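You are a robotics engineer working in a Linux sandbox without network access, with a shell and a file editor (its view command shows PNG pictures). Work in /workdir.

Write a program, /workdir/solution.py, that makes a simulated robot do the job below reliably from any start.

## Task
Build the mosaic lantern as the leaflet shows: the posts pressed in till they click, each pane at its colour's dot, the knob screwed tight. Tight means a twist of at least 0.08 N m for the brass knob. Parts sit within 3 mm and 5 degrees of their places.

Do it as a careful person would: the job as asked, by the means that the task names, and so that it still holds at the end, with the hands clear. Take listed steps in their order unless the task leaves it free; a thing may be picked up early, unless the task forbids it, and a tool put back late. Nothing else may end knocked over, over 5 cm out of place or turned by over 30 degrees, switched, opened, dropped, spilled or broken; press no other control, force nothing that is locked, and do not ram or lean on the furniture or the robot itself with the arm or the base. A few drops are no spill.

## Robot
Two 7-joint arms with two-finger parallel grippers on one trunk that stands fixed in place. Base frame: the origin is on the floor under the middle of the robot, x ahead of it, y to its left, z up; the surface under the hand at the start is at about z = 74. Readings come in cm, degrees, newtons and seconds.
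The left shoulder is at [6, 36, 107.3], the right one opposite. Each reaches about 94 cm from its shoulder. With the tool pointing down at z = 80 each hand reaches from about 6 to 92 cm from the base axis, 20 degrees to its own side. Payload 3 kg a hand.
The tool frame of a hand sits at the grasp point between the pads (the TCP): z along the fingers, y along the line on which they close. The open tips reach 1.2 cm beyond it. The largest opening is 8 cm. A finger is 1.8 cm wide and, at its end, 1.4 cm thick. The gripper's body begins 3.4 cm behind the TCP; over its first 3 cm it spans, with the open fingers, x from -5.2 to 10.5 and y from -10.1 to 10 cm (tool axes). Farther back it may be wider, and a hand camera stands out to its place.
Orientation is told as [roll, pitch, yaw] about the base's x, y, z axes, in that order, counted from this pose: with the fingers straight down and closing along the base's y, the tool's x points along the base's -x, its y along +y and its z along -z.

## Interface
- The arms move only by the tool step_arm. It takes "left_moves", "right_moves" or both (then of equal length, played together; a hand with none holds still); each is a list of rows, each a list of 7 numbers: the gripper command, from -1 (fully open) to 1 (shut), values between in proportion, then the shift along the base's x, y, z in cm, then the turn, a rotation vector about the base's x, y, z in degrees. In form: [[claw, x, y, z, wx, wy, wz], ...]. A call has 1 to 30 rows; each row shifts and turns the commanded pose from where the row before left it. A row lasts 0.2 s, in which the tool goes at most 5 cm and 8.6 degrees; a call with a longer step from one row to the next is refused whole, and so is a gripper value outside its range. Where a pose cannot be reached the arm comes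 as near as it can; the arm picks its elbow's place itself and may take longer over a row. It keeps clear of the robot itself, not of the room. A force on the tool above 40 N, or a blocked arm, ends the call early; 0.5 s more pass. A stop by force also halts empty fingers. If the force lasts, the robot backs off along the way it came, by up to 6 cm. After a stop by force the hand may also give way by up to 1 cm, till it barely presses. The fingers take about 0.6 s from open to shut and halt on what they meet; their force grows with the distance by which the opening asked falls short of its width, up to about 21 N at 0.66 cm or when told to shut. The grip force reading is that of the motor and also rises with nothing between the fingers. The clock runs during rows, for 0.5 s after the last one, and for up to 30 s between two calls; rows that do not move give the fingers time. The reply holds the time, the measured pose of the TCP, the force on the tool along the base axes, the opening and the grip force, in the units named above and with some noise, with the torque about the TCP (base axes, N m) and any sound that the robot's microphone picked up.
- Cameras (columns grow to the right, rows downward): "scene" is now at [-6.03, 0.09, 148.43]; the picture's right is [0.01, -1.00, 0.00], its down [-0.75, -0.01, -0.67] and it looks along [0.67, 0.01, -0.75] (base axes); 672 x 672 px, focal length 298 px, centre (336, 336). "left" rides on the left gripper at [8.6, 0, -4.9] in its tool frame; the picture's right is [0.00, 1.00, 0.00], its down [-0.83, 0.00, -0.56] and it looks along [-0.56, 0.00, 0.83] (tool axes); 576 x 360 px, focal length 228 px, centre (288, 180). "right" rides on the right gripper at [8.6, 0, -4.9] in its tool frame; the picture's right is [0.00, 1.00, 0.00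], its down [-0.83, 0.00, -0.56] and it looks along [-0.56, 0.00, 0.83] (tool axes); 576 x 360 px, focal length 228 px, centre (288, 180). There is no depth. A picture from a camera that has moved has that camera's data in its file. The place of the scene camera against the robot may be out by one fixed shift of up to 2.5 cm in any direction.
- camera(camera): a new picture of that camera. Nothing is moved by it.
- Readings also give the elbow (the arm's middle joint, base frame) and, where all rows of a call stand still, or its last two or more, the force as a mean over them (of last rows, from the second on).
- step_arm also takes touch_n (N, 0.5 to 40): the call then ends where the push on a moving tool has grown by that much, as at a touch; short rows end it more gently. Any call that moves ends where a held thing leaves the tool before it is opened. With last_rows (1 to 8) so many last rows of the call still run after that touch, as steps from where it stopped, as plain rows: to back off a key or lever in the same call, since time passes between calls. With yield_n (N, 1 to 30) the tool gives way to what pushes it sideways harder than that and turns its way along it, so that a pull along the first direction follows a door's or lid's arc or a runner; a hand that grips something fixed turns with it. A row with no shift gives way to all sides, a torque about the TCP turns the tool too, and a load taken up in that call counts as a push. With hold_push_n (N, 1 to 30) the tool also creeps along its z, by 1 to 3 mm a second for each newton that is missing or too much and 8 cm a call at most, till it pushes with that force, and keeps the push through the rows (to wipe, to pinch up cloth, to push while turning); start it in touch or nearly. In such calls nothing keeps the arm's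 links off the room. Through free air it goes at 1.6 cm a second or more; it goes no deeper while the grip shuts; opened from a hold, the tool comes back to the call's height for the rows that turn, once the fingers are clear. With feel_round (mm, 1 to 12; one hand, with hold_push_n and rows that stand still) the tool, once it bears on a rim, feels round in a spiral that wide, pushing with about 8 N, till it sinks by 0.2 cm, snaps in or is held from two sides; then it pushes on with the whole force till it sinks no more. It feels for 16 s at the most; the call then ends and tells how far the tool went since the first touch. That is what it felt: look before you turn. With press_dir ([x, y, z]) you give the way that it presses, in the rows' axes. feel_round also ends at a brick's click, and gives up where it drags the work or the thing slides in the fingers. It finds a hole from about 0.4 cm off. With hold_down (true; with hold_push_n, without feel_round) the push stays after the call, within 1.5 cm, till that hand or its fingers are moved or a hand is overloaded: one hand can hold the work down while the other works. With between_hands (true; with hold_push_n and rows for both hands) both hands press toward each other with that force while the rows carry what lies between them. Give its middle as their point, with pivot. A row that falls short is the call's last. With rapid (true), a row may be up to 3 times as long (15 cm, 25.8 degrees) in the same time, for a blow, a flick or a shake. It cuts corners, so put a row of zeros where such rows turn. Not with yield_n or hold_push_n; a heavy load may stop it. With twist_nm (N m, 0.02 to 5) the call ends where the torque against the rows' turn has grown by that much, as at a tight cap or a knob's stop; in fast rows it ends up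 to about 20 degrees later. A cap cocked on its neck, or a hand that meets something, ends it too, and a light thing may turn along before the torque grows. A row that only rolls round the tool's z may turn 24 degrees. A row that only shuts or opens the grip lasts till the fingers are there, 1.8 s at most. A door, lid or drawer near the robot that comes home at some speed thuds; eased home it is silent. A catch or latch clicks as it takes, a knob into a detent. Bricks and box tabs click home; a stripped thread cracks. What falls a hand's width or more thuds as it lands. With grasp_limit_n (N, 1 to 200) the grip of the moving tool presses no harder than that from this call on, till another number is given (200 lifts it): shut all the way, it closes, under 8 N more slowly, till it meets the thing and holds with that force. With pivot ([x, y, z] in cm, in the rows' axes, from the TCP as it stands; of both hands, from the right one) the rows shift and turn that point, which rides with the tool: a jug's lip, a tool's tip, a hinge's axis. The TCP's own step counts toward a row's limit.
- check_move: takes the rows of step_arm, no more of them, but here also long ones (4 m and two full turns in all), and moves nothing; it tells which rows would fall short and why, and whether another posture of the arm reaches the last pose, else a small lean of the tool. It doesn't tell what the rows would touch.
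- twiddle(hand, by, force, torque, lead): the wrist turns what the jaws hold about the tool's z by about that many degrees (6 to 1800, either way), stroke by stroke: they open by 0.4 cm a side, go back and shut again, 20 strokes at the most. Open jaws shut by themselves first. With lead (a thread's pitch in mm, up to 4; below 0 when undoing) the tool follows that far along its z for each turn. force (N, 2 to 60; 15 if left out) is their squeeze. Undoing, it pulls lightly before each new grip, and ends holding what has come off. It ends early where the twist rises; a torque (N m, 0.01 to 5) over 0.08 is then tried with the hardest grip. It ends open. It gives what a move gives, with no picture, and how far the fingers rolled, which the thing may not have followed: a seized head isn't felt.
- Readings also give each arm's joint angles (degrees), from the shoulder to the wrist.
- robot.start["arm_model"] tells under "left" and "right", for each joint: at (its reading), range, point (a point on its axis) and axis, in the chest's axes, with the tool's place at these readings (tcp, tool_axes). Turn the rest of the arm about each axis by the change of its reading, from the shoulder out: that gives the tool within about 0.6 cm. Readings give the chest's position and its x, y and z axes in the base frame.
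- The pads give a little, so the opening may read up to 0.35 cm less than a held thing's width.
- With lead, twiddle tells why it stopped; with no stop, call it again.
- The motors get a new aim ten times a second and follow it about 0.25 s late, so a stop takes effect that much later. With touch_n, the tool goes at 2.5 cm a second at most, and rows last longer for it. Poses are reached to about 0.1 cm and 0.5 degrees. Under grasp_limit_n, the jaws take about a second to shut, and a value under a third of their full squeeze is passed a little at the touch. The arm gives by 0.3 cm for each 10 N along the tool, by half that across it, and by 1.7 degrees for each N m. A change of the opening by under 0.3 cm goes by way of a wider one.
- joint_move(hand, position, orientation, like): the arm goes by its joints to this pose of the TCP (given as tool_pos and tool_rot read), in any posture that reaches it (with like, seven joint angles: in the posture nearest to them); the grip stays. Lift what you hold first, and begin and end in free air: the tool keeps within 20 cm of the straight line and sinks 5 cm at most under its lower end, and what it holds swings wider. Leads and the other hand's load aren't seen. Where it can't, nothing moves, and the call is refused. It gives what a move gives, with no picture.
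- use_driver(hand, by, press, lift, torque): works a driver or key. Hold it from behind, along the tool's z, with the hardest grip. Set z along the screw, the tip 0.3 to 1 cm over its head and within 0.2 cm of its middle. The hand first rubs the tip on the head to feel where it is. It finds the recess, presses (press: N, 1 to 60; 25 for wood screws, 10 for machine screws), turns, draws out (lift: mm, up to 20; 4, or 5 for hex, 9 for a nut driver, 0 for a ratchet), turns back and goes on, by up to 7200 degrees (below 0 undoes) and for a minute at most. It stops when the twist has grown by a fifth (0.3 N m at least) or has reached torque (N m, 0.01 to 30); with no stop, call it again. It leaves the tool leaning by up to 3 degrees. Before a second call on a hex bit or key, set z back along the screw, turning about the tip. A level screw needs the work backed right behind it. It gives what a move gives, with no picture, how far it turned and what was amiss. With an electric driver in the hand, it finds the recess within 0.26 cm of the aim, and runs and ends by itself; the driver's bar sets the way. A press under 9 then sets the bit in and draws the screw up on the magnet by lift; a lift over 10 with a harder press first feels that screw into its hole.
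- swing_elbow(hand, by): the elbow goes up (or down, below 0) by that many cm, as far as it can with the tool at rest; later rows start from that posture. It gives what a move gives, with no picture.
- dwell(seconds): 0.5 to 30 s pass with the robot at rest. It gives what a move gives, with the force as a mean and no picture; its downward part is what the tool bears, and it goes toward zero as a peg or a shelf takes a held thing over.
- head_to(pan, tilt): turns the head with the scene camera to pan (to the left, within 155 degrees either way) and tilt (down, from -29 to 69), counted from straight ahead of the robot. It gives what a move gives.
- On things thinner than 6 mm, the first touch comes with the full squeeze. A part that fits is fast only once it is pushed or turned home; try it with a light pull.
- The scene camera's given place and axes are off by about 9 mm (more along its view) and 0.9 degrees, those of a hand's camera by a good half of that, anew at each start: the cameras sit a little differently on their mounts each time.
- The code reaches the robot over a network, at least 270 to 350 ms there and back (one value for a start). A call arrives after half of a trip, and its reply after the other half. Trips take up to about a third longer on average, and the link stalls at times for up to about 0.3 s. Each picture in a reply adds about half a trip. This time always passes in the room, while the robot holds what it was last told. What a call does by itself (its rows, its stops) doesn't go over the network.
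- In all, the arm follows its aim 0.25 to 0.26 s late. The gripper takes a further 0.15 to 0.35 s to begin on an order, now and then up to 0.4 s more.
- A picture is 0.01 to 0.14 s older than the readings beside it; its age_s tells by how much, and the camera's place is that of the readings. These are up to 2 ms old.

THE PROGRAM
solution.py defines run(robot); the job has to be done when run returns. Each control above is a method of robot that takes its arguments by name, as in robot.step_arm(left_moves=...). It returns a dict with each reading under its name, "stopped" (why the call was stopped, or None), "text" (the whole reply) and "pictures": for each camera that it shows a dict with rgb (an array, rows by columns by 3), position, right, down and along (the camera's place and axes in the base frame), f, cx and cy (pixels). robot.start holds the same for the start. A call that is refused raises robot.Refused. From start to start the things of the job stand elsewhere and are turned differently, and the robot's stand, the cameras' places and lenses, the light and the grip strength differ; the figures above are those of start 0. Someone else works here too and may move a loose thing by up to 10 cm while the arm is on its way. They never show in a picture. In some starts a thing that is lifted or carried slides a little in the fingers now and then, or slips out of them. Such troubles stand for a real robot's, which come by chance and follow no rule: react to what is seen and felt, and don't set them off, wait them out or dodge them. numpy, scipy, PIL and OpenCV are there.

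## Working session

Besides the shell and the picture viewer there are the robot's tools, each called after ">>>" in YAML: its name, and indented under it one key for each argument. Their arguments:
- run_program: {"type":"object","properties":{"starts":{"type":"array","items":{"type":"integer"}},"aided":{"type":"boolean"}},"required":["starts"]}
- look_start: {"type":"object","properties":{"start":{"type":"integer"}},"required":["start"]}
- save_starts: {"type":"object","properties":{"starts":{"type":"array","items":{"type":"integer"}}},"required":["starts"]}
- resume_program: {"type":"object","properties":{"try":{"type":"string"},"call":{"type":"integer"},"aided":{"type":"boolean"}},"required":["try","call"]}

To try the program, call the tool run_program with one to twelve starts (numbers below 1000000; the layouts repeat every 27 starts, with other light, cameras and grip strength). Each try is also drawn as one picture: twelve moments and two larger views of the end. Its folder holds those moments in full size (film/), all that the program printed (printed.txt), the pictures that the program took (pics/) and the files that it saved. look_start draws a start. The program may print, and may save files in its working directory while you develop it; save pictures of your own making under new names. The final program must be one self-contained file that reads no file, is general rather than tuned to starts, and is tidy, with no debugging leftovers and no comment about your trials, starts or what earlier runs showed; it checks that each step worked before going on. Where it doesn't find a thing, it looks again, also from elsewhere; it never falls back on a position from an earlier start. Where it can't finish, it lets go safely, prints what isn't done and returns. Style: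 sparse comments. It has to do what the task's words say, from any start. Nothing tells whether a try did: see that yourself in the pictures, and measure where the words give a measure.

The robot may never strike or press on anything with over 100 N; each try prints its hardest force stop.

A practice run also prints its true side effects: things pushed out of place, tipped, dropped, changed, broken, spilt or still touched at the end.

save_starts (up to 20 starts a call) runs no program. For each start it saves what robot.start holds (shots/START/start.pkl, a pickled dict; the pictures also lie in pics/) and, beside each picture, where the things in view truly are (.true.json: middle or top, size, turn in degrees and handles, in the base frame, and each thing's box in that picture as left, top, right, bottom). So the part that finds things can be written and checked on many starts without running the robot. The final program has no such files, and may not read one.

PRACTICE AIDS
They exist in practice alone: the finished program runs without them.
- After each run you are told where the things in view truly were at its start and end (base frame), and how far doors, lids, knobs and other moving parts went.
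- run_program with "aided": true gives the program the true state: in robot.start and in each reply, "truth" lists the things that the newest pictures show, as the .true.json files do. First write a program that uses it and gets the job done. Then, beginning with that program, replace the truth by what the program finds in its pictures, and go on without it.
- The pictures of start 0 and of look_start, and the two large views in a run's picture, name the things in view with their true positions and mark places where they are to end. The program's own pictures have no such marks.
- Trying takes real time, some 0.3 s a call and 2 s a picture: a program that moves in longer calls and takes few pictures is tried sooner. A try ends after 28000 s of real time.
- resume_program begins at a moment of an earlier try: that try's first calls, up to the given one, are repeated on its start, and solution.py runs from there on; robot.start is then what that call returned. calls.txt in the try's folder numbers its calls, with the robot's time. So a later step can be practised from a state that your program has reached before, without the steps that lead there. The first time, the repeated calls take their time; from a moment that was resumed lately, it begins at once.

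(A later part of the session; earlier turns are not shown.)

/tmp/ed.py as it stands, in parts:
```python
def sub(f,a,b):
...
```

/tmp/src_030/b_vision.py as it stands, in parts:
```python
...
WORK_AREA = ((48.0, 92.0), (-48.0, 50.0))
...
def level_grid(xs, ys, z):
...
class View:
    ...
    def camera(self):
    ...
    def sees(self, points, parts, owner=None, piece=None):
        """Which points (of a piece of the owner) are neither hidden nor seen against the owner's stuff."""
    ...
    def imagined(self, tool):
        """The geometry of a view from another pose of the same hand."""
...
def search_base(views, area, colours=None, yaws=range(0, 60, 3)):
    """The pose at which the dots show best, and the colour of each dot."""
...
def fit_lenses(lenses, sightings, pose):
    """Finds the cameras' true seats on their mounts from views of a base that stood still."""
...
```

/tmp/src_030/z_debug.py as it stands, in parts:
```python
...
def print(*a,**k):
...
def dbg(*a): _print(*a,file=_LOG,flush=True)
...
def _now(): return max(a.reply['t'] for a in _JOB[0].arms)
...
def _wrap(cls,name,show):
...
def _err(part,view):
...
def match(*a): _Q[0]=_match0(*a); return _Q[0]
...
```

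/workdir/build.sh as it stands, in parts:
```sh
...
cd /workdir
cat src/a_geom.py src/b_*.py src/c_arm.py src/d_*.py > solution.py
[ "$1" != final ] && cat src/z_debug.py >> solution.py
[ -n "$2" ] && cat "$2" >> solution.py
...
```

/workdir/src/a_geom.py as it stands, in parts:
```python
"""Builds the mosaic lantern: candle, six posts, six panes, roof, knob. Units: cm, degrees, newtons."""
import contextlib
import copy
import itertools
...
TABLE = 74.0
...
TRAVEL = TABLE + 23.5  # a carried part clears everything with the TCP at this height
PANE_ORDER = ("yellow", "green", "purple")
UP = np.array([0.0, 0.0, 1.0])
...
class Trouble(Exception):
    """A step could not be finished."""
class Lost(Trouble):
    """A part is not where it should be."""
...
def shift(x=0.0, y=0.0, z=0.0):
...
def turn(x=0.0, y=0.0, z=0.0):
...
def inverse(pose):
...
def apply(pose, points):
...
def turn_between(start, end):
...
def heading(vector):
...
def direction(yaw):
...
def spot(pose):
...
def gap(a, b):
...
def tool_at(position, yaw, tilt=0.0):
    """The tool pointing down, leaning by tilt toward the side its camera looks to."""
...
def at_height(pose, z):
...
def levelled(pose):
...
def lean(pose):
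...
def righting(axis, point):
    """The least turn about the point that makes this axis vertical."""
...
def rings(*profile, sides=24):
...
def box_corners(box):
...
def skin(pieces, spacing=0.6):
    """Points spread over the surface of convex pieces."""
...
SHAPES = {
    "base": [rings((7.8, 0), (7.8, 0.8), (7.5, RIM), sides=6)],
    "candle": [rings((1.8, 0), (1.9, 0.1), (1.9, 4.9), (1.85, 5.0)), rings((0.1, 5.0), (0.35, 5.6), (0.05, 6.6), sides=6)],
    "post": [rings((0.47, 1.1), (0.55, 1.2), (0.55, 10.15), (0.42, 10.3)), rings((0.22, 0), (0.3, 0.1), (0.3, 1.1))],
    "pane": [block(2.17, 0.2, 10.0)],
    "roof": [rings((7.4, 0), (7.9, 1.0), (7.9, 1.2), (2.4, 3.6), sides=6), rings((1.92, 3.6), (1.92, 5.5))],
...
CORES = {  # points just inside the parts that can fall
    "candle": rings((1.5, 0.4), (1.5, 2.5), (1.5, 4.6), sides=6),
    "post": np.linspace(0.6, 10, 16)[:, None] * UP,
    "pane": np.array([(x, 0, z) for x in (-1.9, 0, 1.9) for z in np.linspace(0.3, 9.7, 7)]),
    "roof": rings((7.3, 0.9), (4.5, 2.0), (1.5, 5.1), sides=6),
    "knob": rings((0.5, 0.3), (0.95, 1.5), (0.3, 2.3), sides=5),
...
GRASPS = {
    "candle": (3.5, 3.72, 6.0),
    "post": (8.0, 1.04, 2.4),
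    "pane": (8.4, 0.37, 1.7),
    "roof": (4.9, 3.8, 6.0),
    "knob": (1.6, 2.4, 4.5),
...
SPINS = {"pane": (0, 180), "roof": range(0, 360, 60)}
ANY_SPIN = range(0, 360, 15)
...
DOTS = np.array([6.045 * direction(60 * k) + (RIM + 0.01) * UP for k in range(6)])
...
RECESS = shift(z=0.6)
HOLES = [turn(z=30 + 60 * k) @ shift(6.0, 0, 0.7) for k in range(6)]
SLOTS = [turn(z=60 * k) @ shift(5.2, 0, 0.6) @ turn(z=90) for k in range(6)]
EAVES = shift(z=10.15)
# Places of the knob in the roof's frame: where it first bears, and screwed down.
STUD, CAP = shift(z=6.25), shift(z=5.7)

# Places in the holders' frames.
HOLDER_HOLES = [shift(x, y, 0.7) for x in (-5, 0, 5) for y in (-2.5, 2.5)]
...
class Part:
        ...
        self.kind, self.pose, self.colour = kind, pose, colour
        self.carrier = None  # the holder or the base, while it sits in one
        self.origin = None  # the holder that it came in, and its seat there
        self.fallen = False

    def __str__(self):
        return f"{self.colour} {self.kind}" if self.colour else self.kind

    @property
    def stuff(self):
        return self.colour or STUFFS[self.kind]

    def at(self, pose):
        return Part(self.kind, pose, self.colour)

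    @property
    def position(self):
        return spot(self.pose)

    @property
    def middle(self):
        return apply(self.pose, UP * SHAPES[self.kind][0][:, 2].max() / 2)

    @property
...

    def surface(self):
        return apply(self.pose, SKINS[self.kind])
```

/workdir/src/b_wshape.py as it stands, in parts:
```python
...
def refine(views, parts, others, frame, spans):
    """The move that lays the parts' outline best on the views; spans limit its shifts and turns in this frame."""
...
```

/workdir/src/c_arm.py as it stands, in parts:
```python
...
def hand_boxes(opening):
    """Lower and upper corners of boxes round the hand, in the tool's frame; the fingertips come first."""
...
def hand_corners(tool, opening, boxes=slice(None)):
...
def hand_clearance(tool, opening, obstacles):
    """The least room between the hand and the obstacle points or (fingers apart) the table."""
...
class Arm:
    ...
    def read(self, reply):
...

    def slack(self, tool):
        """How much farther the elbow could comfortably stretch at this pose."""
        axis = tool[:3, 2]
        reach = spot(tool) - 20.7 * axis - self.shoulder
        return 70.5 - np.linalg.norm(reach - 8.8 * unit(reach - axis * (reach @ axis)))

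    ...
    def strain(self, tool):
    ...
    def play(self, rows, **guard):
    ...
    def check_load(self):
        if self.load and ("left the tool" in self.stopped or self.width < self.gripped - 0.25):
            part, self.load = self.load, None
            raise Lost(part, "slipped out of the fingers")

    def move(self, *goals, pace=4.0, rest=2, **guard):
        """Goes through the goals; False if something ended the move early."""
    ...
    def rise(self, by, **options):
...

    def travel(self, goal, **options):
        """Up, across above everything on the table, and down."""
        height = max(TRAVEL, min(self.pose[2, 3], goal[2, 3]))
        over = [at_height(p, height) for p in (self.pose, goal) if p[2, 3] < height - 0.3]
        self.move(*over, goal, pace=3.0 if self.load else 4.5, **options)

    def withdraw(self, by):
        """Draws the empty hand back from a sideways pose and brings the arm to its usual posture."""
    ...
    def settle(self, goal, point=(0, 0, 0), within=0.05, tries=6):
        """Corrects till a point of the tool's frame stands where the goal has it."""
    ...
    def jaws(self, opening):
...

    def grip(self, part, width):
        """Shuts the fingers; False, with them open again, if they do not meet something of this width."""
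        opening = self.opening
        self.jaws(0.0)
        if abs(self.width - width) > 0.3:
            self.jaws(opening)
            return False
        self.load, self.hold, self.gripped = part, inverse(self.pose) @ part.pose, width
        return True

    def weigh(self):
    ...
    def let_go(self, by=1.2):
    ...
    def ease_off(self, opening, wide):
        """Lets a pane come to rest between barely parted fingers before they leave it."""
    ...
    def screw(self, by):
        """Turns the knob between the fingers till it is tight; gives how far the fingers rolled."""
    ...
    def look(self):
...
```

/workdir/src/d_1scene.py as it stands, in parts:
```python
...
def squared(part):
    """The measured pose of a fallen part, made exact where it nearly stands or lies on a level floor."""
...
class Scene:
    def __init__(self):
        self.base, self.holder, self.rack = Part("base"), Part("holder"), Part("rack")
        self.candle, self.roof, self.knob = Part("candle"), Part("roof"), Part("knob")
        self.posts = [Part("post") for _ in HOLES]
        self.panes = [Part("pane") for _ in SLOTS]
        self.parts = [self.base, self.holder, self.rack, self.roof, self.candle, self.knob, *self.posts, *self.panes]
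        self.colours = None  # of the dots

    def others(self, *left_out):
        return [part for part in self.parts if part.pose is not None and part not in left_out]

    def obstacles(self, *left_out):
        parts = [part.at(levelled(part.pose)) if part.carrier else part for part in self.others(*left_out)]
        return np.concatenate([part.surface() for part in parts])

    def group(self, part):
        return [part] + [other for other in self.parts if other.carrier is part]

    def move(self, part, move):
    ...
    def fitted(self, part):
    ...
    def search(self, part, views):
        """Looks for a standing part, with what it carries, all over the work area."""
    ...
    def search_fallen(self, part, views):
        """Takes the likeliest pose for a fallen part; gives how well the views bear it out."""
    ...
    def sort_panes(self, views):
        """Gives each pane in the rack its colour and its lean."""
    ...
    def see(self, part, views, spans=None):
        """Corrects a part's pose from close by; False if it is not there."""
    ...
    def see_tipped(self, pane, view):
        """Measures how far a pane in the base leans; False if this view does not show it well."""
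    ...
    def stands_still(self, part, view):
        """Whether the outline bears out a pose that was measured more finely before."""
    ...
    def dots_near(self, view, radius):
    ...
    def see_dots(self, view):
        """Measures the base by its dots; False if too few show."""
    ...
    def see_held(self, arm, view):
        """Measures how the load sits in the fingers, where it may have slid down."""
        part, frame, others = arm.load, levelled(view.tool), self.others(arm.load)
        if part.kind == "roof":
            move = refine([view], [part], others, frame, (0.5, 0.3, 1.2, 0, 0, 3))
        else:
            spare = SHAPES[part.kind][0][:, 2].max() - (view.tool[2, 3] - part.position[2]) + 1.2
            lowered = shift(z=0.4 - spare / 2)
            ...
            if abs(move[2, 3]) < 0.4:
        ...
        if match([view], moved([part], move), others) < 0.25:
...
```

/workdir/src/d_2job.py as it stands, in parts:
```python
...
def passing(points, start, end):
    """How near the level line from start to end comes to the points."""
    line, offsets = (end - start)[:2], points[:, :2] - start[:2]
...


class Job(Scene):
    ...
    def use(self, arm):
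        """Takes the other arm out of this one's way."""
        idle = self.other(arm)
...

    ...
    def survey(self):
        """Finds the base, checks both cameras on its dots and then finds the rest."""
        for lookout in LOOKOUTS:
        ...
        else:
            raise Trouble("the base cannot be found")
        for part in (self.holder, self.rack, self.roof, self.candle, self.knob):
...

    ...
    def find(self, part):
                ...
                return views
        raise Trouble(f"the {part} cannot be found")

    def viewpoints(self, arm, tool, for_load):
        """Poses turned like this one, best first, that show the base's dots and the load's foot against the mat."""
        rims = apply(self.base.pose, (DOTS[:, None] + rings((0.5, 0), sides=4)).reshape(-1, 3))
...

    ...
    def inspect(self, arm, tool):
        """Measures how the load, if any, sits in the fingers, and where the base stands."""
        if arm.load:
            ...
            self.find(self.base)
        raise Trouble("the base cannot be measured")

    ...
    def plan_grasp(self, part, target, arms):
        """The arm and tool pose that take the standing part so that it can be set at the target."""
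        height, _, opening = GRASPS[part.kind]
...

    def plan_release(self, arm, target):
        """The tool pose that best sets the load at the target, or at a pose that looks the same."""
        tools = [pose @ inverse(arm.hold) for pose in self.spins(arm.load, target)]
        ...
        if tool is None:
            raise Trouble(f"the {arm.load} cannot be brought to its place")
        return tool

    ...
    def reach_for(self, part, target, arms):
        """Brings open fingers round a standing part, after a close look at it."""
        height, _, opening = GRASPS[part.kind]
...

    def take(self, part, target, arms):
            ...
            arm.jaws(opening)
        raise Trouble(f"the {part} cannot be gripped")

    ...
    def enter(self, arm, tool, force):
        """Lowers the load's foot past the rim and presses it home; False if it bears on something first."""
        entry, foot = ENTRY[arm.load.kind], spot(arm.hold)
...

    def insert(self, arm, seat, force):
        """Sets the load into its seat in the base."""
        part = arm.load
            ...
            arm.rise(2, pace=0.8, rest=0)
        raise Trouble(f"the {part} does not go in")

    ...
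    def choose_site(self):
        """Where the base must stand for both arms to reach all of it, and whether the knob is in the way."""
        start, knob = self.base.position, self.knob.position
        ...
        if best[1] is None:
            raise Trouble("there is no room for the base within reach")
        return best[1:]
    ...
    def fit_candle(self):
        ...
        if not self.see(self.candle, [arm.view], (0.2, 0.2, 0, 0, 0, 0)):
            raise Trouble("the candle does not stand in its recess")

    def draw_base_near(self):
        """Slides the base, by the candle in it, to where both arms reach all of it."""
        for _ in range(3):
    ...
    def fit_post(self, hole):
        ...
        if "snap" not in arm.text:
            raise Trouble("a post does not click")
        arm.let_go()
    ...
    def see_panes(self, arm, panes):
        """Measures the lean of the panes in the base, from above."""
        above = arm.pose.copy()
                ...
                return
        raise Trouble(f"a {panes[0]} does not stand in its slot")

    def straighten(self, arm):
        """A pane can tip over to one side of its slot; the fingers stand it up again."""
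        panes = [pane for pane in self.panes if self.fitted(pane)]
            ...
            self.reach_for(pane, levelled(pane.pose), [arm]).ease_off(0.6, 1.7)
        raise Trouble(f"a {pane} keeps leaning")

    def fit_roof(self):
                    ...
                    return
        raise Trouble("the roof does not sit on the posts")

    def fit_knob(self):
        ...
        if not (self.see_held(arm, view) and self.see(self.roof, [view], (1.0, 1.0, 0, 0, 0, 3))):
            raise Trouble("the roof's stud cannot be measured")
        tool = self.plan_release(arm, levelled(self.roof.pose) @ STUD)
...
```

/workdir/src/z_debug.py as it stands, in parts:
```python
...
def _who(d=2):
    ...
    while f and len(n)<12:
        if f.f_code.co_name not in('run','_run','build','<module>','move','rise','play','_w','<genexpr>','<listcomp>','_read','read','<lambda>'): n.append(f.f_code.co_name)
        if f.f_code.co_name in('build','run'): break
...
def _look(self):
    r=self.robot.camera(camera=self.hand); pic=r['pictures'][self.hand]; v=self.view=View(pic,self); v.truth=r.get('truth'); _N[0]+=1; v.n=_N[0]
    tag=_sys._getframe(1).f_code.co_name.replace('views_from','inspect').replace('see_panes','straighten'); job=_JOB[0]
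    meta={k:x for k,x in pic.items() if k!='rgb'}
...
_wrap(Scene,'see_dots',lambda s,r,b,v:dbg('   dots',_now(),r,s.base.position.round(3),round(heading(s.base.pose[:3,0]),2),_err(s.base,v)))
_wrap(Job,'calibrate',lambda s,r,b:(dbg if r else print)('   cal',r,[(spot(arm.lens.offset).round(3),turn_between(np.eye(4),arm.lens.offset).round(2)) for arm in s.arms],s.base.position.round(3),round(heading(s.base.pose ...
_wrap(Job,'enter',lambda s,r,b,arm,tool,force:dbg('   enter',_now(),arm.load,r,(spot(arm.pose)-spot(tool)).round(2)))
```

View /tmp/a.png

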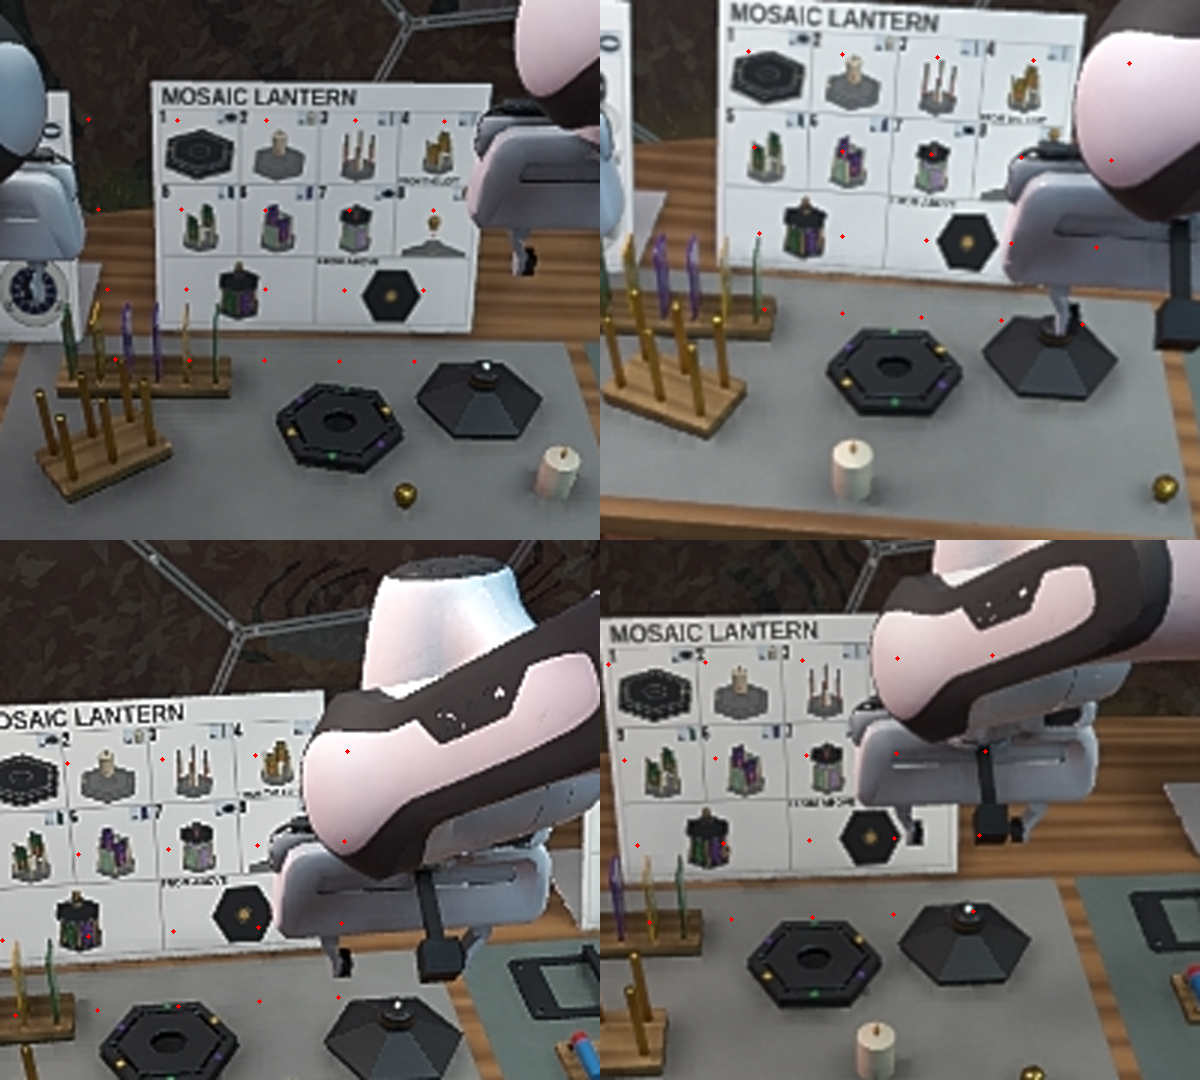

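```bash
cd /workdir; mv src/d_2job.py /tmp/old_job.py; cat > src/d_2hands.py <<'EOF'


# ---------------------------------------------------------------- looking, taking and putting

# How far above its seat a part first meets the rim of what takes it.
ENTRY = {"candle": 1.2, "post": 1.1, "pane": 1.2, "roof": 0.9}
# A pull above this means that the holder has come up with the part.
HEAVY = {"post": 1.4, "pane": 0.85}
# Places (x, y to the hand's own side, height, yaw to the middle) from which the hands look over the table.
LOOKOUTS = ((58, 19, 30, 0), (63, 27, 33, 35), (53, 15, 26, -15))
# Roll, tilt, height and setback of the tool for the views of the base that calibrate a camera.
CALIBRATION_POSES = ((65, 18, 21, 12), (65, 0, 15, 0), (0, 0, 14.5, 1), (0, 22, 22, 14), (-55, 0, 21, 2), (-110, 0, 15, 0))
NUDGES = ((0, 0), (0, 0.12), (0, -0.12), (0.17, 0), (-0.17, 0))
WIGGLE = [[0, 0, 0, 0, 0, yaw] for yaw in (1.5, 0, -3, 0, 2.2, 0, -0.7, 0)]

Option = collections.namedtuple("Option", "cost arm tool opening purpose", defaults=[None])


def cheapest(options, obstacles):
    """The best option once the room round the hand is counted, also on its way in and out; None if none has room."""
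    best = None
    for option in sorted(options, key=lambda option: option.cost):
        if option.cost >= (best.cost if best else np.inf):
            break
        room = np.inf
        for tool in [option.tool] + [way for by in (3, 6, 9) for way in (shift(z=by) @ option.tool, option.tool @ shift(z=-by))]:
            room = min(room, hand_clearance(tool, option.opening, obstacles))
            cost = option.cost + 2 * max(0, 1.2 - room)
            if room < 0.1 or best and cost >= best.cost:
                break
        else:
            best = option._replace(cost=cost)
    return best


class Hands(Scene):
    def __init__(self, robot):
        super().__init__()
        self.left, self.right = self.arms = Arm(robot, "left"), Arm(robot, "right")

    def other(self, arm):
        return self.right if arm is self.left else self.left

    def use(self, arm):
        """Takes the other arm out of this one's way."""
        idle = self.other(arm)
        if gap(spot(idle.pose), spot(idle.home)) > 3:
            idle.travel(idle.home)
        return arm

    # ------------------------------------------------------------ looking

    def overview(self, lookout):
        x, y, height, yaw = lookout
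        views = []
        for arm in sorted(self.arms, key=lambda a: a.side * a.pose[1, 3]):
            arm.get_clear()
            arm.travel(tool_at([x, y * arm.side, TABLE + height], -yaw * arm.side))
            views.append(arm.look())
        return views

    def survey(self):
        """Finds the base, checks both cameras on its dots and then finds the rest."""
        self.forget()
        for lookout in LOOKOUTS:
            views = self.overview(lookout)
            self.base.pose, self.colours = search_base(views, WORK_AREA)
            if self.calibrate():
                break
        else:
            raise Trouble("the base cannot be found")
        for part in (self.holder, self.rack, self.roof, self.candle, self.knob):
            if not self.search(part, views):
                views = views + self.find(part)
        self.sort_panes(views)
        self.mark_mat()

    def calibrate(self):
        centre, sightings = self.base.position, []
        for arm in (self.right, self.left):
            self.use(arm).lens.offset, missed = np.eye(4), 0
            for roll, tilt, height, back in CALIBRATION_POSES:
                view = arm.look_at(centre + height * UP, roll, tilt, back)
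                sightings.append((view, self.dots_near(view, 2.5)[1]))
                missed += len(sightings[-1][1]) < 3
                if missed > 2:
                    return False
        sightings = [(view, seen) for view, seen in sightings if len(seen) > 1]
        self.base.pose, error = fit_lenses([arm.lens for arm in self.arms], sightings, self.base.pose)
        return error < 0.5

    def find(self, part):
        """Looks the table over, from more and more places, for a standing part that is not where it was thought to be."""
        views = []
        for lookout in LOOKOUTS:
            views += self.overview(lookout)
            if self.search(part, views):
                return views
        raise Lost(part, "cannot be found")

    def viewpoints(self, arm, tool, for_load):
        """Poses turned like this one, best first, that show the base's dots and the load's foot against the mat."""
        rims = apply(self.base.pose, (DOTS[:, None] + rings((0.5, 0), sides=4)).reshape(-1, 3))
        standing, ranked = self.others(self.base, arm.load), []
        for back, aside in itertools.product((-6, -2, 2, 6, 10), (-12, -8, -4, 0, 4, 8, 12)):
            pose = tool.copy()
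            pose[:3, 3] = self.base.position + back * tool[:3, 0] - 20 * tool[:3, 2] + aside * tool[:3, 1]
            pose = at_height(pose, TRAVEL + 0.5)
            if arm.strain(pose) == np.inf or self.other(arm).side * pose[1, 3] > 18:
                continue
            view, load = arm.view.imagined(pose), [arm.load.at(pose @ arm.hold)] if arm.load else []
            merit = min(4, view.sees(rims, standing + load).reshape(6, 4).all(axis=1).sum())
            merit -= 3 * (merit < 2) + 0.06 * gap(spot(pose), spot(tool)) + 0.3 * arm.strain(pose)
            if for_load and arm.load.kind != "roof":
                foot = load[0].position + SHAPES[arm.load.kind][0][:, 0].max() * levelled(pose)[:3, 0]
                rays = foot + rings(*((0.7, z) for z in (1, 0, -1, -2, -3)), sides=4) - spot(view.camera)
                behind = spot(view.camera) + rays * (TABLE - view.camera[2, 3]) / rays[:, 2:]
                clear = view.sees(behind, standing) & (np.abs(behind[:, 0] - 70) < 16) & (np.abs(behind[:, 1]) < 30)
                merit += 8 * clear.mean() + 3 * clear.all()
            ranked.append((merit, pose))
        return [pose for _, pose in sorted(ranked, key=lambda item: -item[0])[:5:2]]

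    def show_load(self, arm):
        """Holds the load upright for the other hand's camera, which measures how it sits in the fingers."""
        part, looker = arm.load, self.other(arm)
        tilt = np.degrees(np.arctan2(-arm.hold[0, 2], -arm.hold[2, 2]))
        self.use(arm).rise(max(0, TABLE + 27 - arm.pose[2, 3]), pace=2.5, rest=0)
        arm.travel(tool_at((60, 6 * arm.side, TABLE + 27), -100 * arm.side, tilt))
        looker.get_clear()
        views = list(looker.views_from(tool_at(part.middle + 8 * UP - 15 * direction(yaw), yaw, 15)
                                       for yaw in arm.side * np.array([42, 80, 118])))
        for spans in ((2.5, 0.2, 2.5, 0, 16, 0), (0.6, 0.2, 0.6, 1.5, 4, 1.5)):
            part.pose = refine(views, [part], self.others(part), arm.pose, spans) @ part.pose
        if match(views, [part], self.others(part)) < 0.3:
            raise Trouble(f"the {part} cannot be seen in the fingers")
        arm.hold = inverse(arm.pose) @ part.pose

    def inspect(self, arm, tool):
        """Measures how the load, if any, sits in the fingers, and where the base stands."""
        if arm.load:
            if not any(self.see_held(arm, view) for view in self.use(arm).views_from(self.viewpoints(arm, tool, True))):
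                self.show_load(arm)
            elif self.see_dots(arm.view) or arm.load is self.roof and self.stands_still(self.base, arm.view):
                return
        looker = self.other(arm) if arm.load is self.roof else arm
        for _ in range(2):
            poses = self.viewpoints(self.use(looker), tool if looker is arm else looker.home, False)
            if any(self.see_dots(view) for view in looker.views_from(poses)):
                self.use(arm)
                return
            self.find(self.base)
        raise Trouble("the base cannot be measured")

    # ------------------------------------------------------------ choosing how to hold

    def spins(self, part, pose):
        return [pose @ turn(z=spin) for spin in SPINS.get(part.kind, ANY_SPIN)]

    def strain_at(self, arm, part, target, grip):
        return min(arm.strain(pose @ grip) for pose in self.spins(part, target))

    def plan_grasp(self, part, target, arms, giver=None):
        """The arm and tool pose that take the standing part so that it can be set at the target."""
        height, _, opening = GRASPS[part.kind]
        place, options = levelled(part.pose), []
        for arm, tilt in itertools.product(arms, (0, 5, 10, 15, 20, 25)):
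            for yaw in SPINS["pane"] if giver or part.kind == "pane" else ANY_SPIN:
                grip = tool_at(height * UP, yaw, tilt)
                cost = arm.strain(place @ grip) + 0.08 * tilt
                if cost < np.inf:
                    options.append(Option(cost + self.strain_at(arm, part, target, grip), arm, place @ grip, opening))
        best = cheapest(options, np.concatenate([self.obstacles(part)] + ([giver.surface()] if giver else [])))
        if not best:
            raise (Trouble(f"the {part} cannot be handed over") if giver else Lost(part, "cannot be got at"))
        return best.arm, best.tool

    def plan_release(self, arm, target):
        """The tool pose that best sets the load at the target, or at a pose that looks the same."""
        tools = [pose @ inverse(arm.hold) for pose in self.spins(arm.load, target)]
        best = cheapest([Option(arm.strain(tool) + 0.002 * np.linalg.norm(turn_between(arm.pose, tool)), arm, tool, arm.width + 1.2)
                         for tool in tools], self.obstacles(arm.load))
        if not best:
            raise Trouble(f"the {arm.load} cannot be brought to its place")
        return best.tool

    # ------------------------------------------------------------ taking

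    def close_in(self, arm, part, tool):
        """Lowers the open fingers round a standing part; False if they meet something."""
        leaning = apply(part.pose, part.height * UP) - part.position - part.height * UP
        arm.move(shift(*leaning + (part.height - GRASPS[part.kind][0] + 1.8) * UP) @ tool, rest=0)
        if not arm.move(tool, pace=0.5, touch_n=8, rest=1):
            return False
        arm.settle(tool, within=0.08, tries=3)
        return True

    def reach_for(self, part, target, arms):
        """Brings open fingers round a standing part, after a close look at it."""
        height, _, opening = GRASPS[part.kind]
        misses = 0
        for _ in range(5):
            arm, tool = self.plan_grasp(part, target, arms)
            poses = [shift(z=part.height - height + 5) @ tool]
            if part.kind == "pane" and not self.fitted(part):  # seen edge-on, a pane hardly shows where its ends are
                poses.insert(0, min((poses[0] @ shift(y=aside) for aside in (-5, 5)), key=arm.strain))
            self.use(arm).travel(at_height(poses[0], max(TRAVEL, poses[0][2, 3])), rest=0)
            arm.opening, expected, views = opening, part.position, []
            for pose in poses:
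                arm.move(pose, pace=3)
                views.append(arm.look())
            if not (self.fitted(part) or self.see(part, views)):
                misses += 1
                if misses > 2 or part.origin and not part.carrier:
                    break
                self.find(part.carrier or part)
            elif gap(expected, part.position) < 1.5 and self.close_in(arm, part, self.plan_grasp(part, target, [arm])[1]):
                return arm
        raise Lost(part, "is not where it was seen")

    def draw_out(self, arm):
        """Lifts the load; False, with it put back, if its holder comes along."""
        part, carrier = arm.load, arm.load.carrier
        part.carrier = None
        if carrier is self.rack:
            arm.play(WIGGLE)  # a pane that is gripped slightly askew binds in its slot
        arm.rise(2.5, pace=0.8, rest=0)
        if carrier in (self.holder, self.rack) and all(arm.weigh() > HEAVY[part.kind] for _ in range(2)):
            arm.rise(-2.6, pace=0.4, touch_n=5)
            arm.let_go()
            part.pose, part.carrier = carrier.pose @ part.origin[1], carrier
        return arm.load is part

    def take(self, part, target, arms):
        for _ in range(4):
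            arm = self.reach_for(part, target, arms)
            if arm.grip(part, levelled(part.pose), GRASPS[part.kind][1]) and self.draw_out(arm):
                return arm
        raise Lost(part, "cannot be gripped")

    # ------------------------------------------------------------ putting

    def enter(self, arm, tool, force):
        """Lowers the load's foot past the rim and presses it home; False if it bears on something first."""
        entry, foot = ENTRY[arm.load.kind], spot(arm.hold)
        if arm.above(tool) > entry + 3:
            over = shift(z=11.3 if arm.load.kind == "pane" else entry + 4) @ tool
            arm.move(at_height(tool, arm.pose[2, 3]), over, pace=3, rest=1)
            arm.settle(over, foot, within=0.12, tries=2)
        near = shift(z=entry + 0.4) @ tool
        if not arm.move(near, pace=0.5, touch_n=6, rest=1):
            return False
        arm.settle(near, foot)
        for _ in range(3):
            arm.rise(-arm.above(tool) - 0.03 * force - 0.5, pace=0.15, touch_n=force, rest=0)
            if not 0.25 < arm.above(tool) < entry - 0.15:
                break
        return arm.above(tool) < entry / 2

    def insert(self, arm, seat, force):
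        """Sets the load into its seat in the base."""
        part = arm.load
        for attempt, spread in enumerate((1, 2, 1, 3)):
            if attempt == 2:
                self.show_load(arm)
            self.inspect(arm, self.plan_release(arm, self.base.pose @ seat))
            tool = self.plan_release(arm, self.base.pose @ seat)
            for nudge in spread * np.array(NUDGES):
                if self.enter(arm, shift(*tool[:3, :2] @ nudge * (1, 1, 0)) @ tool, force):
                    return tool
                if arm.above(tool) > ENTRY[part.kind] + 0.7:
                    break
                arm.rise(0.6)
            arm.rise(2, pace=0.8, rest=0)
        raise Trouble(f"the {part} does not go in")

    def resting(self, arm):
        """The tool, over the origin, that lays a post or pane down or stands anything else up as well as it can."""
        ranked = []
        for tilt in range(-65, 41, 5):
            tool = tool_at((0, 0, 0), 0, tilt)
            load = arm.load.at(tool @ arm.hold)
            lowest = min(load.lowest, hand_corners(tool, arm.width, slice(2))[:, 2].min(),
                         hand_corners(tool, arm.width, slice(2, None))[:, 2].min() - 0.6)
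            askew = abs(lean(load.pose) - 90 * (arm.load.origin is not None))
            ranked.append((askew + 30 * (load.lowest - lowest), shift(z=-lowest) @ tool))
        return min(ranked, key=lambda item: item[0])[1]

    def put_down(self, arm, allowed=lambda place: True):
        """Sets the load on a free patch of the mat; a post or pane so that the right hand can take it by its foot."""
        part, rest, obstacles, options = arm.load, self.resting(arm), self.obstacles(arm.load), []
        low, tall = (cKDTree(obstacles[obstacles[:, 2] > TABLE + z, :2]) for z in (0, 4))
        places = level_grid(np.arange(52.0, 84, 2), np.arange(-30.0, 31, 2), TABLE).reshape(-1, 3)
        for place, yaw in itertools.product(filter(allowed, places), range(0, 360, 30)):
            tool = shift(*place) @ turn(z=yaw) @ rest
            pose = tool @ arm.hold
            points = apply(pose, CORES[part.kind])[:, :2]
            cost = arm.strain(tool) + 0.03 * gap(place, spot(arm.pose)) + 2 * self.off_mat(points)
            if part.origin:
                cost += self.right.strain(tool_at(apply(pose, 2 * UP), heading(pose[:3, 2])))
            if cost < np.inf:
                cost += 3 * max(0, 5 - low.query(points)[0].min()) + 0.3 * max(0, 12 - tall.query(points)[0].min())
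                options.append(Option(cost, arm, tool, arm.width + 1.2))
        best = cheapest(options, obstacles)
        if not best:
            raise Trouble(f"there is no room to put the {part} down")
        self.use(arm).travel(shift(z=3.5) @ best.tool)
        arm.move(shift(z=-0.4) @ best.tool, pace=0.3, touch_n=5)
        arm.let_go()
        part.fallen = part.origin is not None or lean(part.pose) > 3
        part.pose = squared(part)
        arm.withdraw(5)
EOF
cat > src/d_3rescue.py <<'EOF'


# ---------------------------------------------------------------- parts that have fallen

# Heights along a fallen part at which it may be gripped.
CATCH_HEIGHTS = {"candle": (3.5, 4.2, 2.5), "post": (2, 3.5, 5, 6.5, 8, 9.3), "pane": (2, 1, 3.5, 5, 6.5, 8.4, 9.3),
                 "roof": (4.9,), "knob": (1.6,)}
PANE_BREADTH = 4.3


class Rescue(Hands):
    def circle(self, part, centre):
        """Four close views round a place."""
        arm = self.use(min(self.arms, key=lambda a: gap(a.shoulder, centre)))
        height = max([TABLE + 16] + [other.surface()[:, 2].max() + 3.5 for other in self.others(part)])
        arm.get_clear()
        return [arm.look_at(np.r_[centre[:2], height], roll, 0, 2.5) for roll in (70, 10, -50, -115)]

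    def locate(self, part):
        """Finds a fallen part, however it has come to rest."""
        wide = []
        for lookout in LOOKOUTS + LOOKOUTS[:2]:
            centre = part.middle
            close = self.circle(part, centre)
            for carrier in (self.holder, self.rack):
                if gap(carrier.position, centre) < 18:
                    self.see(carrier, close)
            if self.search_fallen(part, close + wide[-2:]) < 0.5:
                wide += self.overview(lookout)
                self.search_fallen(part, wide[-6:])
            elif gap(part.middle, centre) < 6:
                part.fallen = not part.carrier and lean(part.pose) > 0.5
                return
            part.carrier = None
        raise Trouble(f"the {part} cannot be found")

    def purpose(self, arm, part, target, spin, angle, height):
        """What can follow on such a grip of a fallen part, and what that costs."""
        if not part.origin:
            return "put down", 0.15 * max(0, -55 - angle, angle - 35) + abs(height - GRASPS[part.kind][0])
        if arm is self.right and 80 <= angle <= 100 and height <= 2:
            return "hand over", 2 + 0.1 * abs(angle - 90) + abs(height - 2)
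        if arm is self.left and -10 <= angle <= 30 and height >= 8 and (part.kind == "post" or spin % 180 == 0):
            return "keep", 0.5 * (height - 8) + self.strain_at(arm, part, target, tool_at(height * UP, spin, angle))
        return "put down", 9 + 0.05 * abs(abs(angle) - 90) + 0.1 * abs(height - 5)

    def plan_rescue(self, part, target):
        """The best way to grip a fallen part from above, if there is one."""
        poses = [part.pose] + [part.pose @ shift(z=10) @ turn(y=180)] * (part.kind == "pane" and lean(part.pose) > 45)
        options = []
        for pose, spin, angle in itertools.product(poses, range(0, 360, 90 if part.kind == "pane" else 15), range(-180, 180, 10)):
            slant = 180 - lean(pose @ tool_at((0, 0, 0), spin, angle))
            width = PANE_BREADTH if part.kind == "pane" and spin % 180 else GRASPS[part.kind][1]
            for arm, height in itertools.product(self.arms, CATCH_HEIGHTS[part.kind] if slant < 42 else ()):
                centred = pose @ tool_at(height * UP, spin, angle)
                purpose, cost = self.purpose(arm, part, target, spin, angle, height)
                cost += arm.strain(centred) + 0.04 * slant + 3 * abs(centred[2, 1])
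                for aside, back in itertools.product((0, -0.55, 0.55), (0, 0.4, 0.75, 1.05)) if cost < np.inf else ():
                    tool = centred @ shift(aside, 0, -back)
                    if hand_corners(tool, width + 1.4, slice(2))[:, 2].min() > TABLE + 0.02:
                        options.append(Option(cost + 2 * abs(aside) + 1.5 * back, arm, tool, width + 1.4, (purpose, pose)))
        return cheapest(options, self.obstacles())

    def rescue(self, part, target):
        """Picks a fallen part up; gives the arm that holds it ready for its seat, or None if it must be put down first."""
        plan = self.plan_rescue(part, target)
        if not plan:
            raise Trouble(f"no hand can get at the fallen {part}")
        _, arm, tool, opening, (purpose, pose) = plan
        self.use(arm).get_clear()
        arm.opening = opening
        arm.travel(tool @ shift(z=-9), rest=0)
        if arm.move(tool @ shift(z=-2.5), pace=0.5, touch_n=6):
            arm.settle(tool @ shift(z=-2.5), within=0.1)
            arm.move(tool @ shift(z=0.05), pace=0.2, touch_n=5)
        if np.linalg.norm(spot(arm.pose) - spot(tool)) > 0.6 or not arm.grip(part, pose, opening - 1.4):
            arm.move(tool @ shift(z=-9), pace=1.5)
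            raise Lost(part, "cannot be gripped")
        arm.rise(5, pace=0.5, touch_n=12)
        if purpose == "put down":
            return self.put_down(arm)
        self.show_load(arm)
        return self.hand_over(part, target) if purpose == "hand over" else arm

    def hand_over(self, part, target):
        """The left hand takes, from above, what the right one holds up by its foot."""
        giver, taker = self.right, self.left
        giver.move(righting(part.pose[:3, 2], spot(giver.pose)) @ giver.pose)
        if part.kind == "post":  # with the two grips at right angles, each sets the post straight in one direction
            part.pose = shift(*part.position) @ turn(z=heading(giver.pose[:3, 1]))
        tool = self.plan_grasp(part, target, [taker], giver)[1]
        taker.opening = GRASPS[part.kind][2]
        taker.move(at_height(taker.pose, tool[2, 3] + 7), shift(z=7) @ tool, pace=3, rest=1)
        if not (self.close_in(taker, part, tool) and taker.grip(part, levelled(part.pose), GRASPS[part.kind][1])):
            taker.rise(7, pace=1)
            raise Trouble(f"the {part} cannot be handed over")
        giver.let_go(2)
        giver.withdraw(14)
        return taker
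EOF
cat > src/d_4job.py <<'EOF'


# ---------------------------------------------------------------- the job

def passing(points, start, end):
    """How near the level line from start to end comes to the points."""
    line, offsets = (end - start)[:2], points[:, :2] - start[:2]
    along = (offsets @ line / max(line @ line, 1e-9)).clip(0, 1)
    return np.linalg.norm(offsets - along[:, None] * line, axis=1).min()


class Job(Rescue):
    def choose_site(self):
        """Where the base must stand for both arms to reach all of it, and whether the knob is in the way."""
        start, knob = self.base.position, self.knob.position
        fixed = [part.surface() for part in (self.holder, self.rack, self.roof)]
        allowed = [min(8.6, passing(points, start, start) - 0.05) for points in fixed]
        best = (np.inf, None, None)
        for site in level_grid(np.arange(61, 78, 0.5), np.arange(-15, 16, 0.5), TABLE).reshape(-1, 3):
            left, right = (gap(site, arm.shoulder) for arm in self.arms)
            blocked = gap(site, knob) < 14.5 or passing(knob[None], start, site) < 9.8
            cost = max(0, left - 70) + 0.5 * max(0, right - 74) + 0.1 * gap(start, site) + 3 * blocked
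            if left > 73 or right > 78 or cost > best[0]:
                continue
            if all(passing(points, start, site) > room for points, room in zip(fixed, allowed)):
                cost += sum(0.5 * max(0, 10 - passing(points, site, site)) for points in fixed)
                best = min(best, (cost, site, blocked), key=lambda option: option[0])
        if best[1] is None:
            raise Trouble("there is no room for the base within reach")
        return best[1:]

    def draw_base_near(self):
        """Slides the base, by the candle in it, to where both arms reach all of it."""
        for _ in range(3):
            site, blocked = self.choose_site()
            if blocked:
                self.put_down(self.take(self.knob, self.knob.pose, self.arms),
                              lambda place: gap(place, site) > 16 and passing(place[None], self.base.position, site) > 11)
            elif gap(site, self.base.position) < 2:
                return
            pull = shift(*(site - self.base.position) * (1, 1, 0))
            arm = self.reach_for(self.candle, pull @ self.candle.pose, self.arms)
            arm.jaws(0.0)
            start = spot(arm.pose)
            arm.move(pull @ arm.pose, pace=0.5, touch_n=20)
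            self.move(self.base, shift(*(spot(arm.pose) - start) * (1, 1, 0)))
            arm.let_go()
            self.inspect(arm, arm.pose)

    def straighten(self):
        """A pane can tip over to one side of its slot; the fingers stand it up again."""
        arm, panes = self.left, [pane for pane in self.panes if self.fitted(pane)]
        for attempt in range(12):
            self.see_panes(self.use(arm), panes)
            pane = max(panes, key=lambda p: lean(p.pose))
            if lean(pane.pose) < (1.8 if attempt < 6 else 2.5):
                return
            self.reach_for(pane, levelled(pane.pose), [arm]).ease_off(0.6, 1.7)
        raise Lost(pane, "keeps leaning")

    def see_panes(self, arm, panes):
        """Measures the lean of the panes in the base, from above."""
        above = (arm.pose if gap(spot(arm.pose), self.base.position) < 8 else tool_at(UP, 0)).copy()
        above[:3, 3] = self.base.position + 20 * UP + 1.5 * levelled(above)[:3, 0]
        around = [shift(*self.base.position) @ turn(z=yaw) @ shift(*-self.base.position) @ above for yaw in (60, -60, 120, -120)]
        for pose in [above] + sorted(around, key=arm.strain)[:3]:
            arm.move(at_height(arm.pose, max(arm.pose[2, 3], above[2, 3])), pose)
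            self.see_dots(arm.look())
            panes = [pane for pane in panes if not self.see_tipped(pane, arm.view)]
            if not panes:
                return
        raise Lost(panes[0], "does not stand in its slot")

    # ------------------------------------------------------------ one step for each kind of part, which the arm holds

    def fit_candle(self, arm, seat):
        self.insert(arm, seat, 6)
        self.release(arm, seat)
        self.inspect(arm, arm.pose)
        if not self.see(self.candle, [arm.view], (0.2, 0.2, 0, 0, 0, 0)):
            raise Lost(self.candle, "does not stand in its recess")

    def fit_post(self, arm, seat):
        arm.clicked = False
        for _ in range(3):
            self.insert(arm, seat, 14)
            if not arm.clicked:
                arm.rise(-1.0, pace=0.15, touch_n=22, rest=0)
            if arm.clicked:
                return self.release(arm, seat)
            arm.rise(3, pace=0.8)
        raise Trouble("a post does not click")

    def fit_pane(self, arm, seat):
        pane = arm.load
        tool = self.insert(arm, seat, 5) @ shift(y=arm.hold[1, 3])
        arm.settle(at_height(tool, arm.pose[2, 3]), within=0.06, tries=3)
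        arm.ease_off(0.7, 1.7)
        pane.pose, pane.carrier = self.base.pose @ seat, self.base

    def fit_roof(self, arm, seat):
        seated = self.insert(arm, seat, 6) @ arm.hold
        self.release(arm, inverse(self.base.pose) @ seated)
        for view in arm.views_from(shift(z=7) @ arm.pose @ turn(z=yaw) for yaw in (0, 30)):
            self.roof.pose = seated
            if self.see(self.roof, [view], (0.5, 0.5, 1.0, 3, 3, 3)):
                error = inverse(seated) @ self.roof.pose
                if np.linalg.norm(spot(error)) < 0.4 and lean(error) < 2.5:
                    return
        raise Lost(self.roof, "does not sit on the posts")

    def fit_knob(self, arm, _):
        over = shift(z=6) @ self.plan_release(arm, self.roof.pose @ STUD)
        if not any(self.see_held(arm, view) and self.see(self.roof, [view], (1.0, 1.0, 0, 0, 0, 3))
                   for view in self.use(arm).views_from(over @ turn(z=yaw) for yaw in (0, 30, -30))):
            raise Trouble("the roof's stud cannot be measured")
        near = shift(z=0.8) @ self.plan_release(arm, levelled(self.roof.pose) @ STUD)
        arm.move(near, pace=0.5, touch_n=6)
        arm.settle(near, spot(arm.hold))
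        arm.rise(-1.3, pace=0.12, touch_n=4)
        arm.load, turned = None, 0
        while turned < 2 * THREAD:
            turned += max(90, arm.screw(1440))
            if "torque" in arm.stopped:
                break
        tight = "torque" in arm.stopped and turned > 0.8 * THREAD
        if "torque" in arm.stopped and not tight:  # cocked on the thread
            arm.screw(-720)
        arm.jaws(5)
        arm.rise(4, pace=1)
        self.knob.pose, self.knob.carrier = levelled(self.roof.pose) @ CAP, self.base
        views = arm.views_from(arm.pose @ turn(z=yaw) for yaw in (0, 20))
        if not (tight and any(self.see(self.knob, [view], (0, 0, 0.8, 0, 0, 0)) for view in views)):
            raise Lost(self.knob, "is not screwed tight")

    def release(self, arm, seat):
        part = arm.load
        arm.let_go()
        part.pose, part.carrier = self.base.pose @ seat, self.base

    # ------------------------------------------------------------ the order of the steps

    def waiting(self):
        return [part for part in (self.candle, *self.posts, *self.panes, self.roof, self.knob) if not self.fitted(part)]

    def seat_for(self, part):
        """The part's seat in the base: of several, the free one farthest from the left arm."""
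        if not part.origin:
            return {"candle": RECESS, "roof": EAVES, "knob": EAVES @ STUD}[part.kind]
        seats = HOLES if part.kind == "post" else [slot for slot, dot in zip(SLOTS, self.colours) if dot == part.colour]
        taken = [other.position for other in self.group(self.base)]
        free = [seat for seat in seats if all(gap(spot(self.base.pose @ seat), place) > 1.5 for place in taken)]
        return max(free, key=lambda seat: gap(spot(self.base.pose @ seat), self.left.shoulder))

    def next_part(self):
        """The leaflet's order; a fallen part comes first, unless others must be taken out of the way."""
        def rank(part):
            stuck = part.fallen and not self.plan_rescue(part, self.base.pose @ self.seat_for(part))
            colour = PANE_ORDER.index(part.colour) if part.colour else 0
            return stuck, colour, part.carrier is not None, gap(part.position, self.left.shoulder)

        return min((part for part in self.waiting() if part.kind == self.waiting()[0].kind), key=rank)

    def step(self):
        for arm in self.arms:
            if arm.load:
                self.put_down(arm)
        for part in self.parts:
            if part.fallen:
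                self.locate(part)
        if any(map(self.fitted, self.panes)) and not self.fitted(self.roof):
            self.straighten()
        if self.fitted(self.candle) and all(post.carrier is self.holder for post in self.posts):
            self.draw_base_near()
        part = self.next_part()
        if part is self.roof:
            self.inspect(self.right, self.right.home)
        seat = self.seat_for(part)
        if part.fallen:
            arm = self.rescue(part, self.base.pose @ seat)
        else:
            arm = self.take(part, self.base.pose @ seat, [self.left] if part.origin else self.arms)
        if arm:
            getattr(self, "fit_" + part.kind)(arm, seat)

    def build(self):
        """Goes on after a trouble with whatever is then to be done, as long as that gets anywhere."""
        idle, fewest = 0, len(self.waiting())
        while self.waiting() and idle < 7:
            try:
                self.step() if self.mat else self.survey()
            except Trouble as trouble:
                print("Trouble:", trouble)
                if isinstance(trouble, Lost) and trouble.part.kind in GRASPS:
                    trouble.part.fallen, trouble.part.carrier = True, None
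            idle = idle + 1 if len(self.waiting()) >= fewest else 0
            fewest = min(fewest, len(self.waiting()))

    def finish(self):
        for arm in self.arms:
            with contextlib.suppress(Trouble):
                if arm.load:
                    self.put_down(arm)
        for arm in self.arms:
            with contextlib.suppress(Trouble):
                arm.get_clear()
                arm.travel(arm.home)


def run(robot):
    job = Job(robot)
    job.build()
    job.finish()
    if job.waiting():
        print("Not fitted:", ", ".join(map(str, job.waiting())))
    else:
        print("The lantern is built.")
EOF
cat > /tmp/e2.py <<'PYEOF'
exec(open('/workdir/dev/ed.py').read())
sub('a_geom.py','import contextlib\n','import collections\nimport contextlib\n')
sub('a_geom.py','''    @property
    def middle(self):
        return apply(self.pose, UP * SHAPES[self.kind][0][:, 2].max() / 2)
''','''    @property
    def height(self):
        return SHAPES[self.kind][0][:, 2].max()

    @property
    def middle(self):
        return apply(self.pose, UP * self.height / 2)
''')
sub('a_geom.py','''STUD, CAP = shift(z=6.25), shift(z=5.7)
''','''STUD, CAP = shift(z=6.25), shift(z=5.7)
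THREAD = 2160  # degrees from the one to the other
''')
sub('d_1scene.py','''SHAPES[part.kind][0][:, 2].max() - (view''','''part.height - (view''')
sub('d_1scene.py','''    def __init__(self):
        self.base, self.holder''','''    def __init__(self):
        self.forget()

    def forget(self):
        self.base, self.holder''')
sub('d_1scene.py','''        self.colours = None  # of the dots
''','''        self.colours = None  # of the dots
        self.mat = None  # the corners of the area that the kit first covered
        self.leaflet = None

    def mark_mat(self):
        points = np.concatenate([part.surface()[:, :2] for part in self.parts])
        self.mat = points.min(axis=0), points.max(axis=0)
        self.leaflet = np.array([(self.mat[1][0] + 9 + 0.2 * z, y, TABLE + z) for y in range(-40, 41) for z in range(30)])

    def off_mat(self, points):
        return max(0, (self.mat[0] + 1 - points).max(), (points - self.mat[1] + 1).max())
''')
sub('d_1scene.py','''        return np.concatenate([part.surface() for part in parts])
''','''        return np.concatenate([part.surface() for part in parts] + [self.leaflet])
''')
sub('c_arm.py','''    def grip(self, part, width):''','''    def grip(self, part, pose, width):''')
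sub('c_arm.py','''        self.load, self.hold, self.gripped = part, inverse(self.pose) @ part.pose, width
''','''        self.load, self.hold, self.gripped = part, inverse(self.pose) @ pose, width
        self.hold[1, 3], part.fallen = 0, False
''')
sub('c_arm.py','self.width < self.gripped - 0.25','self.width < self.gripped / 2')
sub('c_arm.py','''    def travel(self, goal, **options):''','''    def above(self, tool):
        return self.pose[2, 3] - tool[2, 3]

    def get_clear(self):
        """Lifts an empty hand above everything on the table and opens it."""
        if not self.load:
            if self.pose[2, 3] < TRAVEL - 0.3:
                self.move(at_height(self.pose, TRAVEL), rest=0)
            self.opening = 8.0

    def travel(self, goal, **options):''')
sub('c_arm.py','''    def slack(self, tool):''','''    def surface(self):
        return apply(self.pose, skin([box_corners(box) for box in hand_boxes(self.width)], 1.0))

    def slack(self, tool):''')
open('/workdir/src/c_arm.py','a').write('''
    def views_from(self, poses):
        for pose in poses:
            self.travel(pose)
            yield self.look()

    def look_at(self, place, roll, tilt, back):
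        """A view with the TCP set back from this place, or as near to that as the arm reaches."""
        outward = heading(place - self.shoulder)
        yaw = outward + self.side * roll
        tool = tool_at(place - back * direction(yaw), yaw, tilt)
        while self.slack(tool) < 1:
            tool = shift(*-0.5 * direction(outward)) @ tool
        self.travel(tool)
        return self.look()
''')
sub('z_debug.py',"_wrap(Job,'enter'","_wrap(Hands,'enter'")
sub('z_debug.py',"_wrap(Job,'calibrate'","_wrap(Hands,'calibrate'")
open('/workdir/src/z_debug.py','a').write('''
_wrap(Scene,'search_fallen',lambda s,r,b,part,views:print('   fallen',_now(),part,f'q{r:.2f} n{len(views)}',part.middle.round(1),'in',part.carrier,_err(part,views[0])))
_wrap(Scene,'see_tipped',lambda s,r,b,part,view:dbg('   tipped',_now(),part,r,f'q{_Q[0]:.2f}',_err(part,view),f'lean {lean(part.pose):.1f}'))
_wrap(Hands,'show_load',lambda s,r,b,arm:print('   shown',_now(),arm.load,f'q{_Q[0]:.2f}',spot(arm.hold).round(2),_err(arm.load,s.other(arm).view)))
_wrap(Rescue,'plan_rescue',lambda s,r,b,part,t:print('   plan',part,r and (round(r.cost,1),r.arm.hand,r.purpose[0],spot(r.tool).round(1),'slant',round(180-lean(r.tool)),'on part',apply(inverse(r.purpose[1]),spot(r.tool)).round(1))))
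_weigh0=Arm.weigh
def _weigh(self):
    w=_weigh0(self); dbg('   weigh',self.load,w); return w
Arm.weigh=_weigh
''')
PYEOF
python /tmp/e2.py; sed -i "s/tag=_sys._getframe(1).f_code.co_name.replace('views_from','inspect').replace('see_panes','straighten')/tag=[w for w in _who(2).split('<') if w not in('views_from','look_at')][0].replace('see_panes','straighten')/" src/z_debug.py; sed -i "s/'read','<lambda>')/'read','<lambda>','step','_weigh')/" src/z_debug.py; ./build.sh debug
```

```text
1740 solution.py
```

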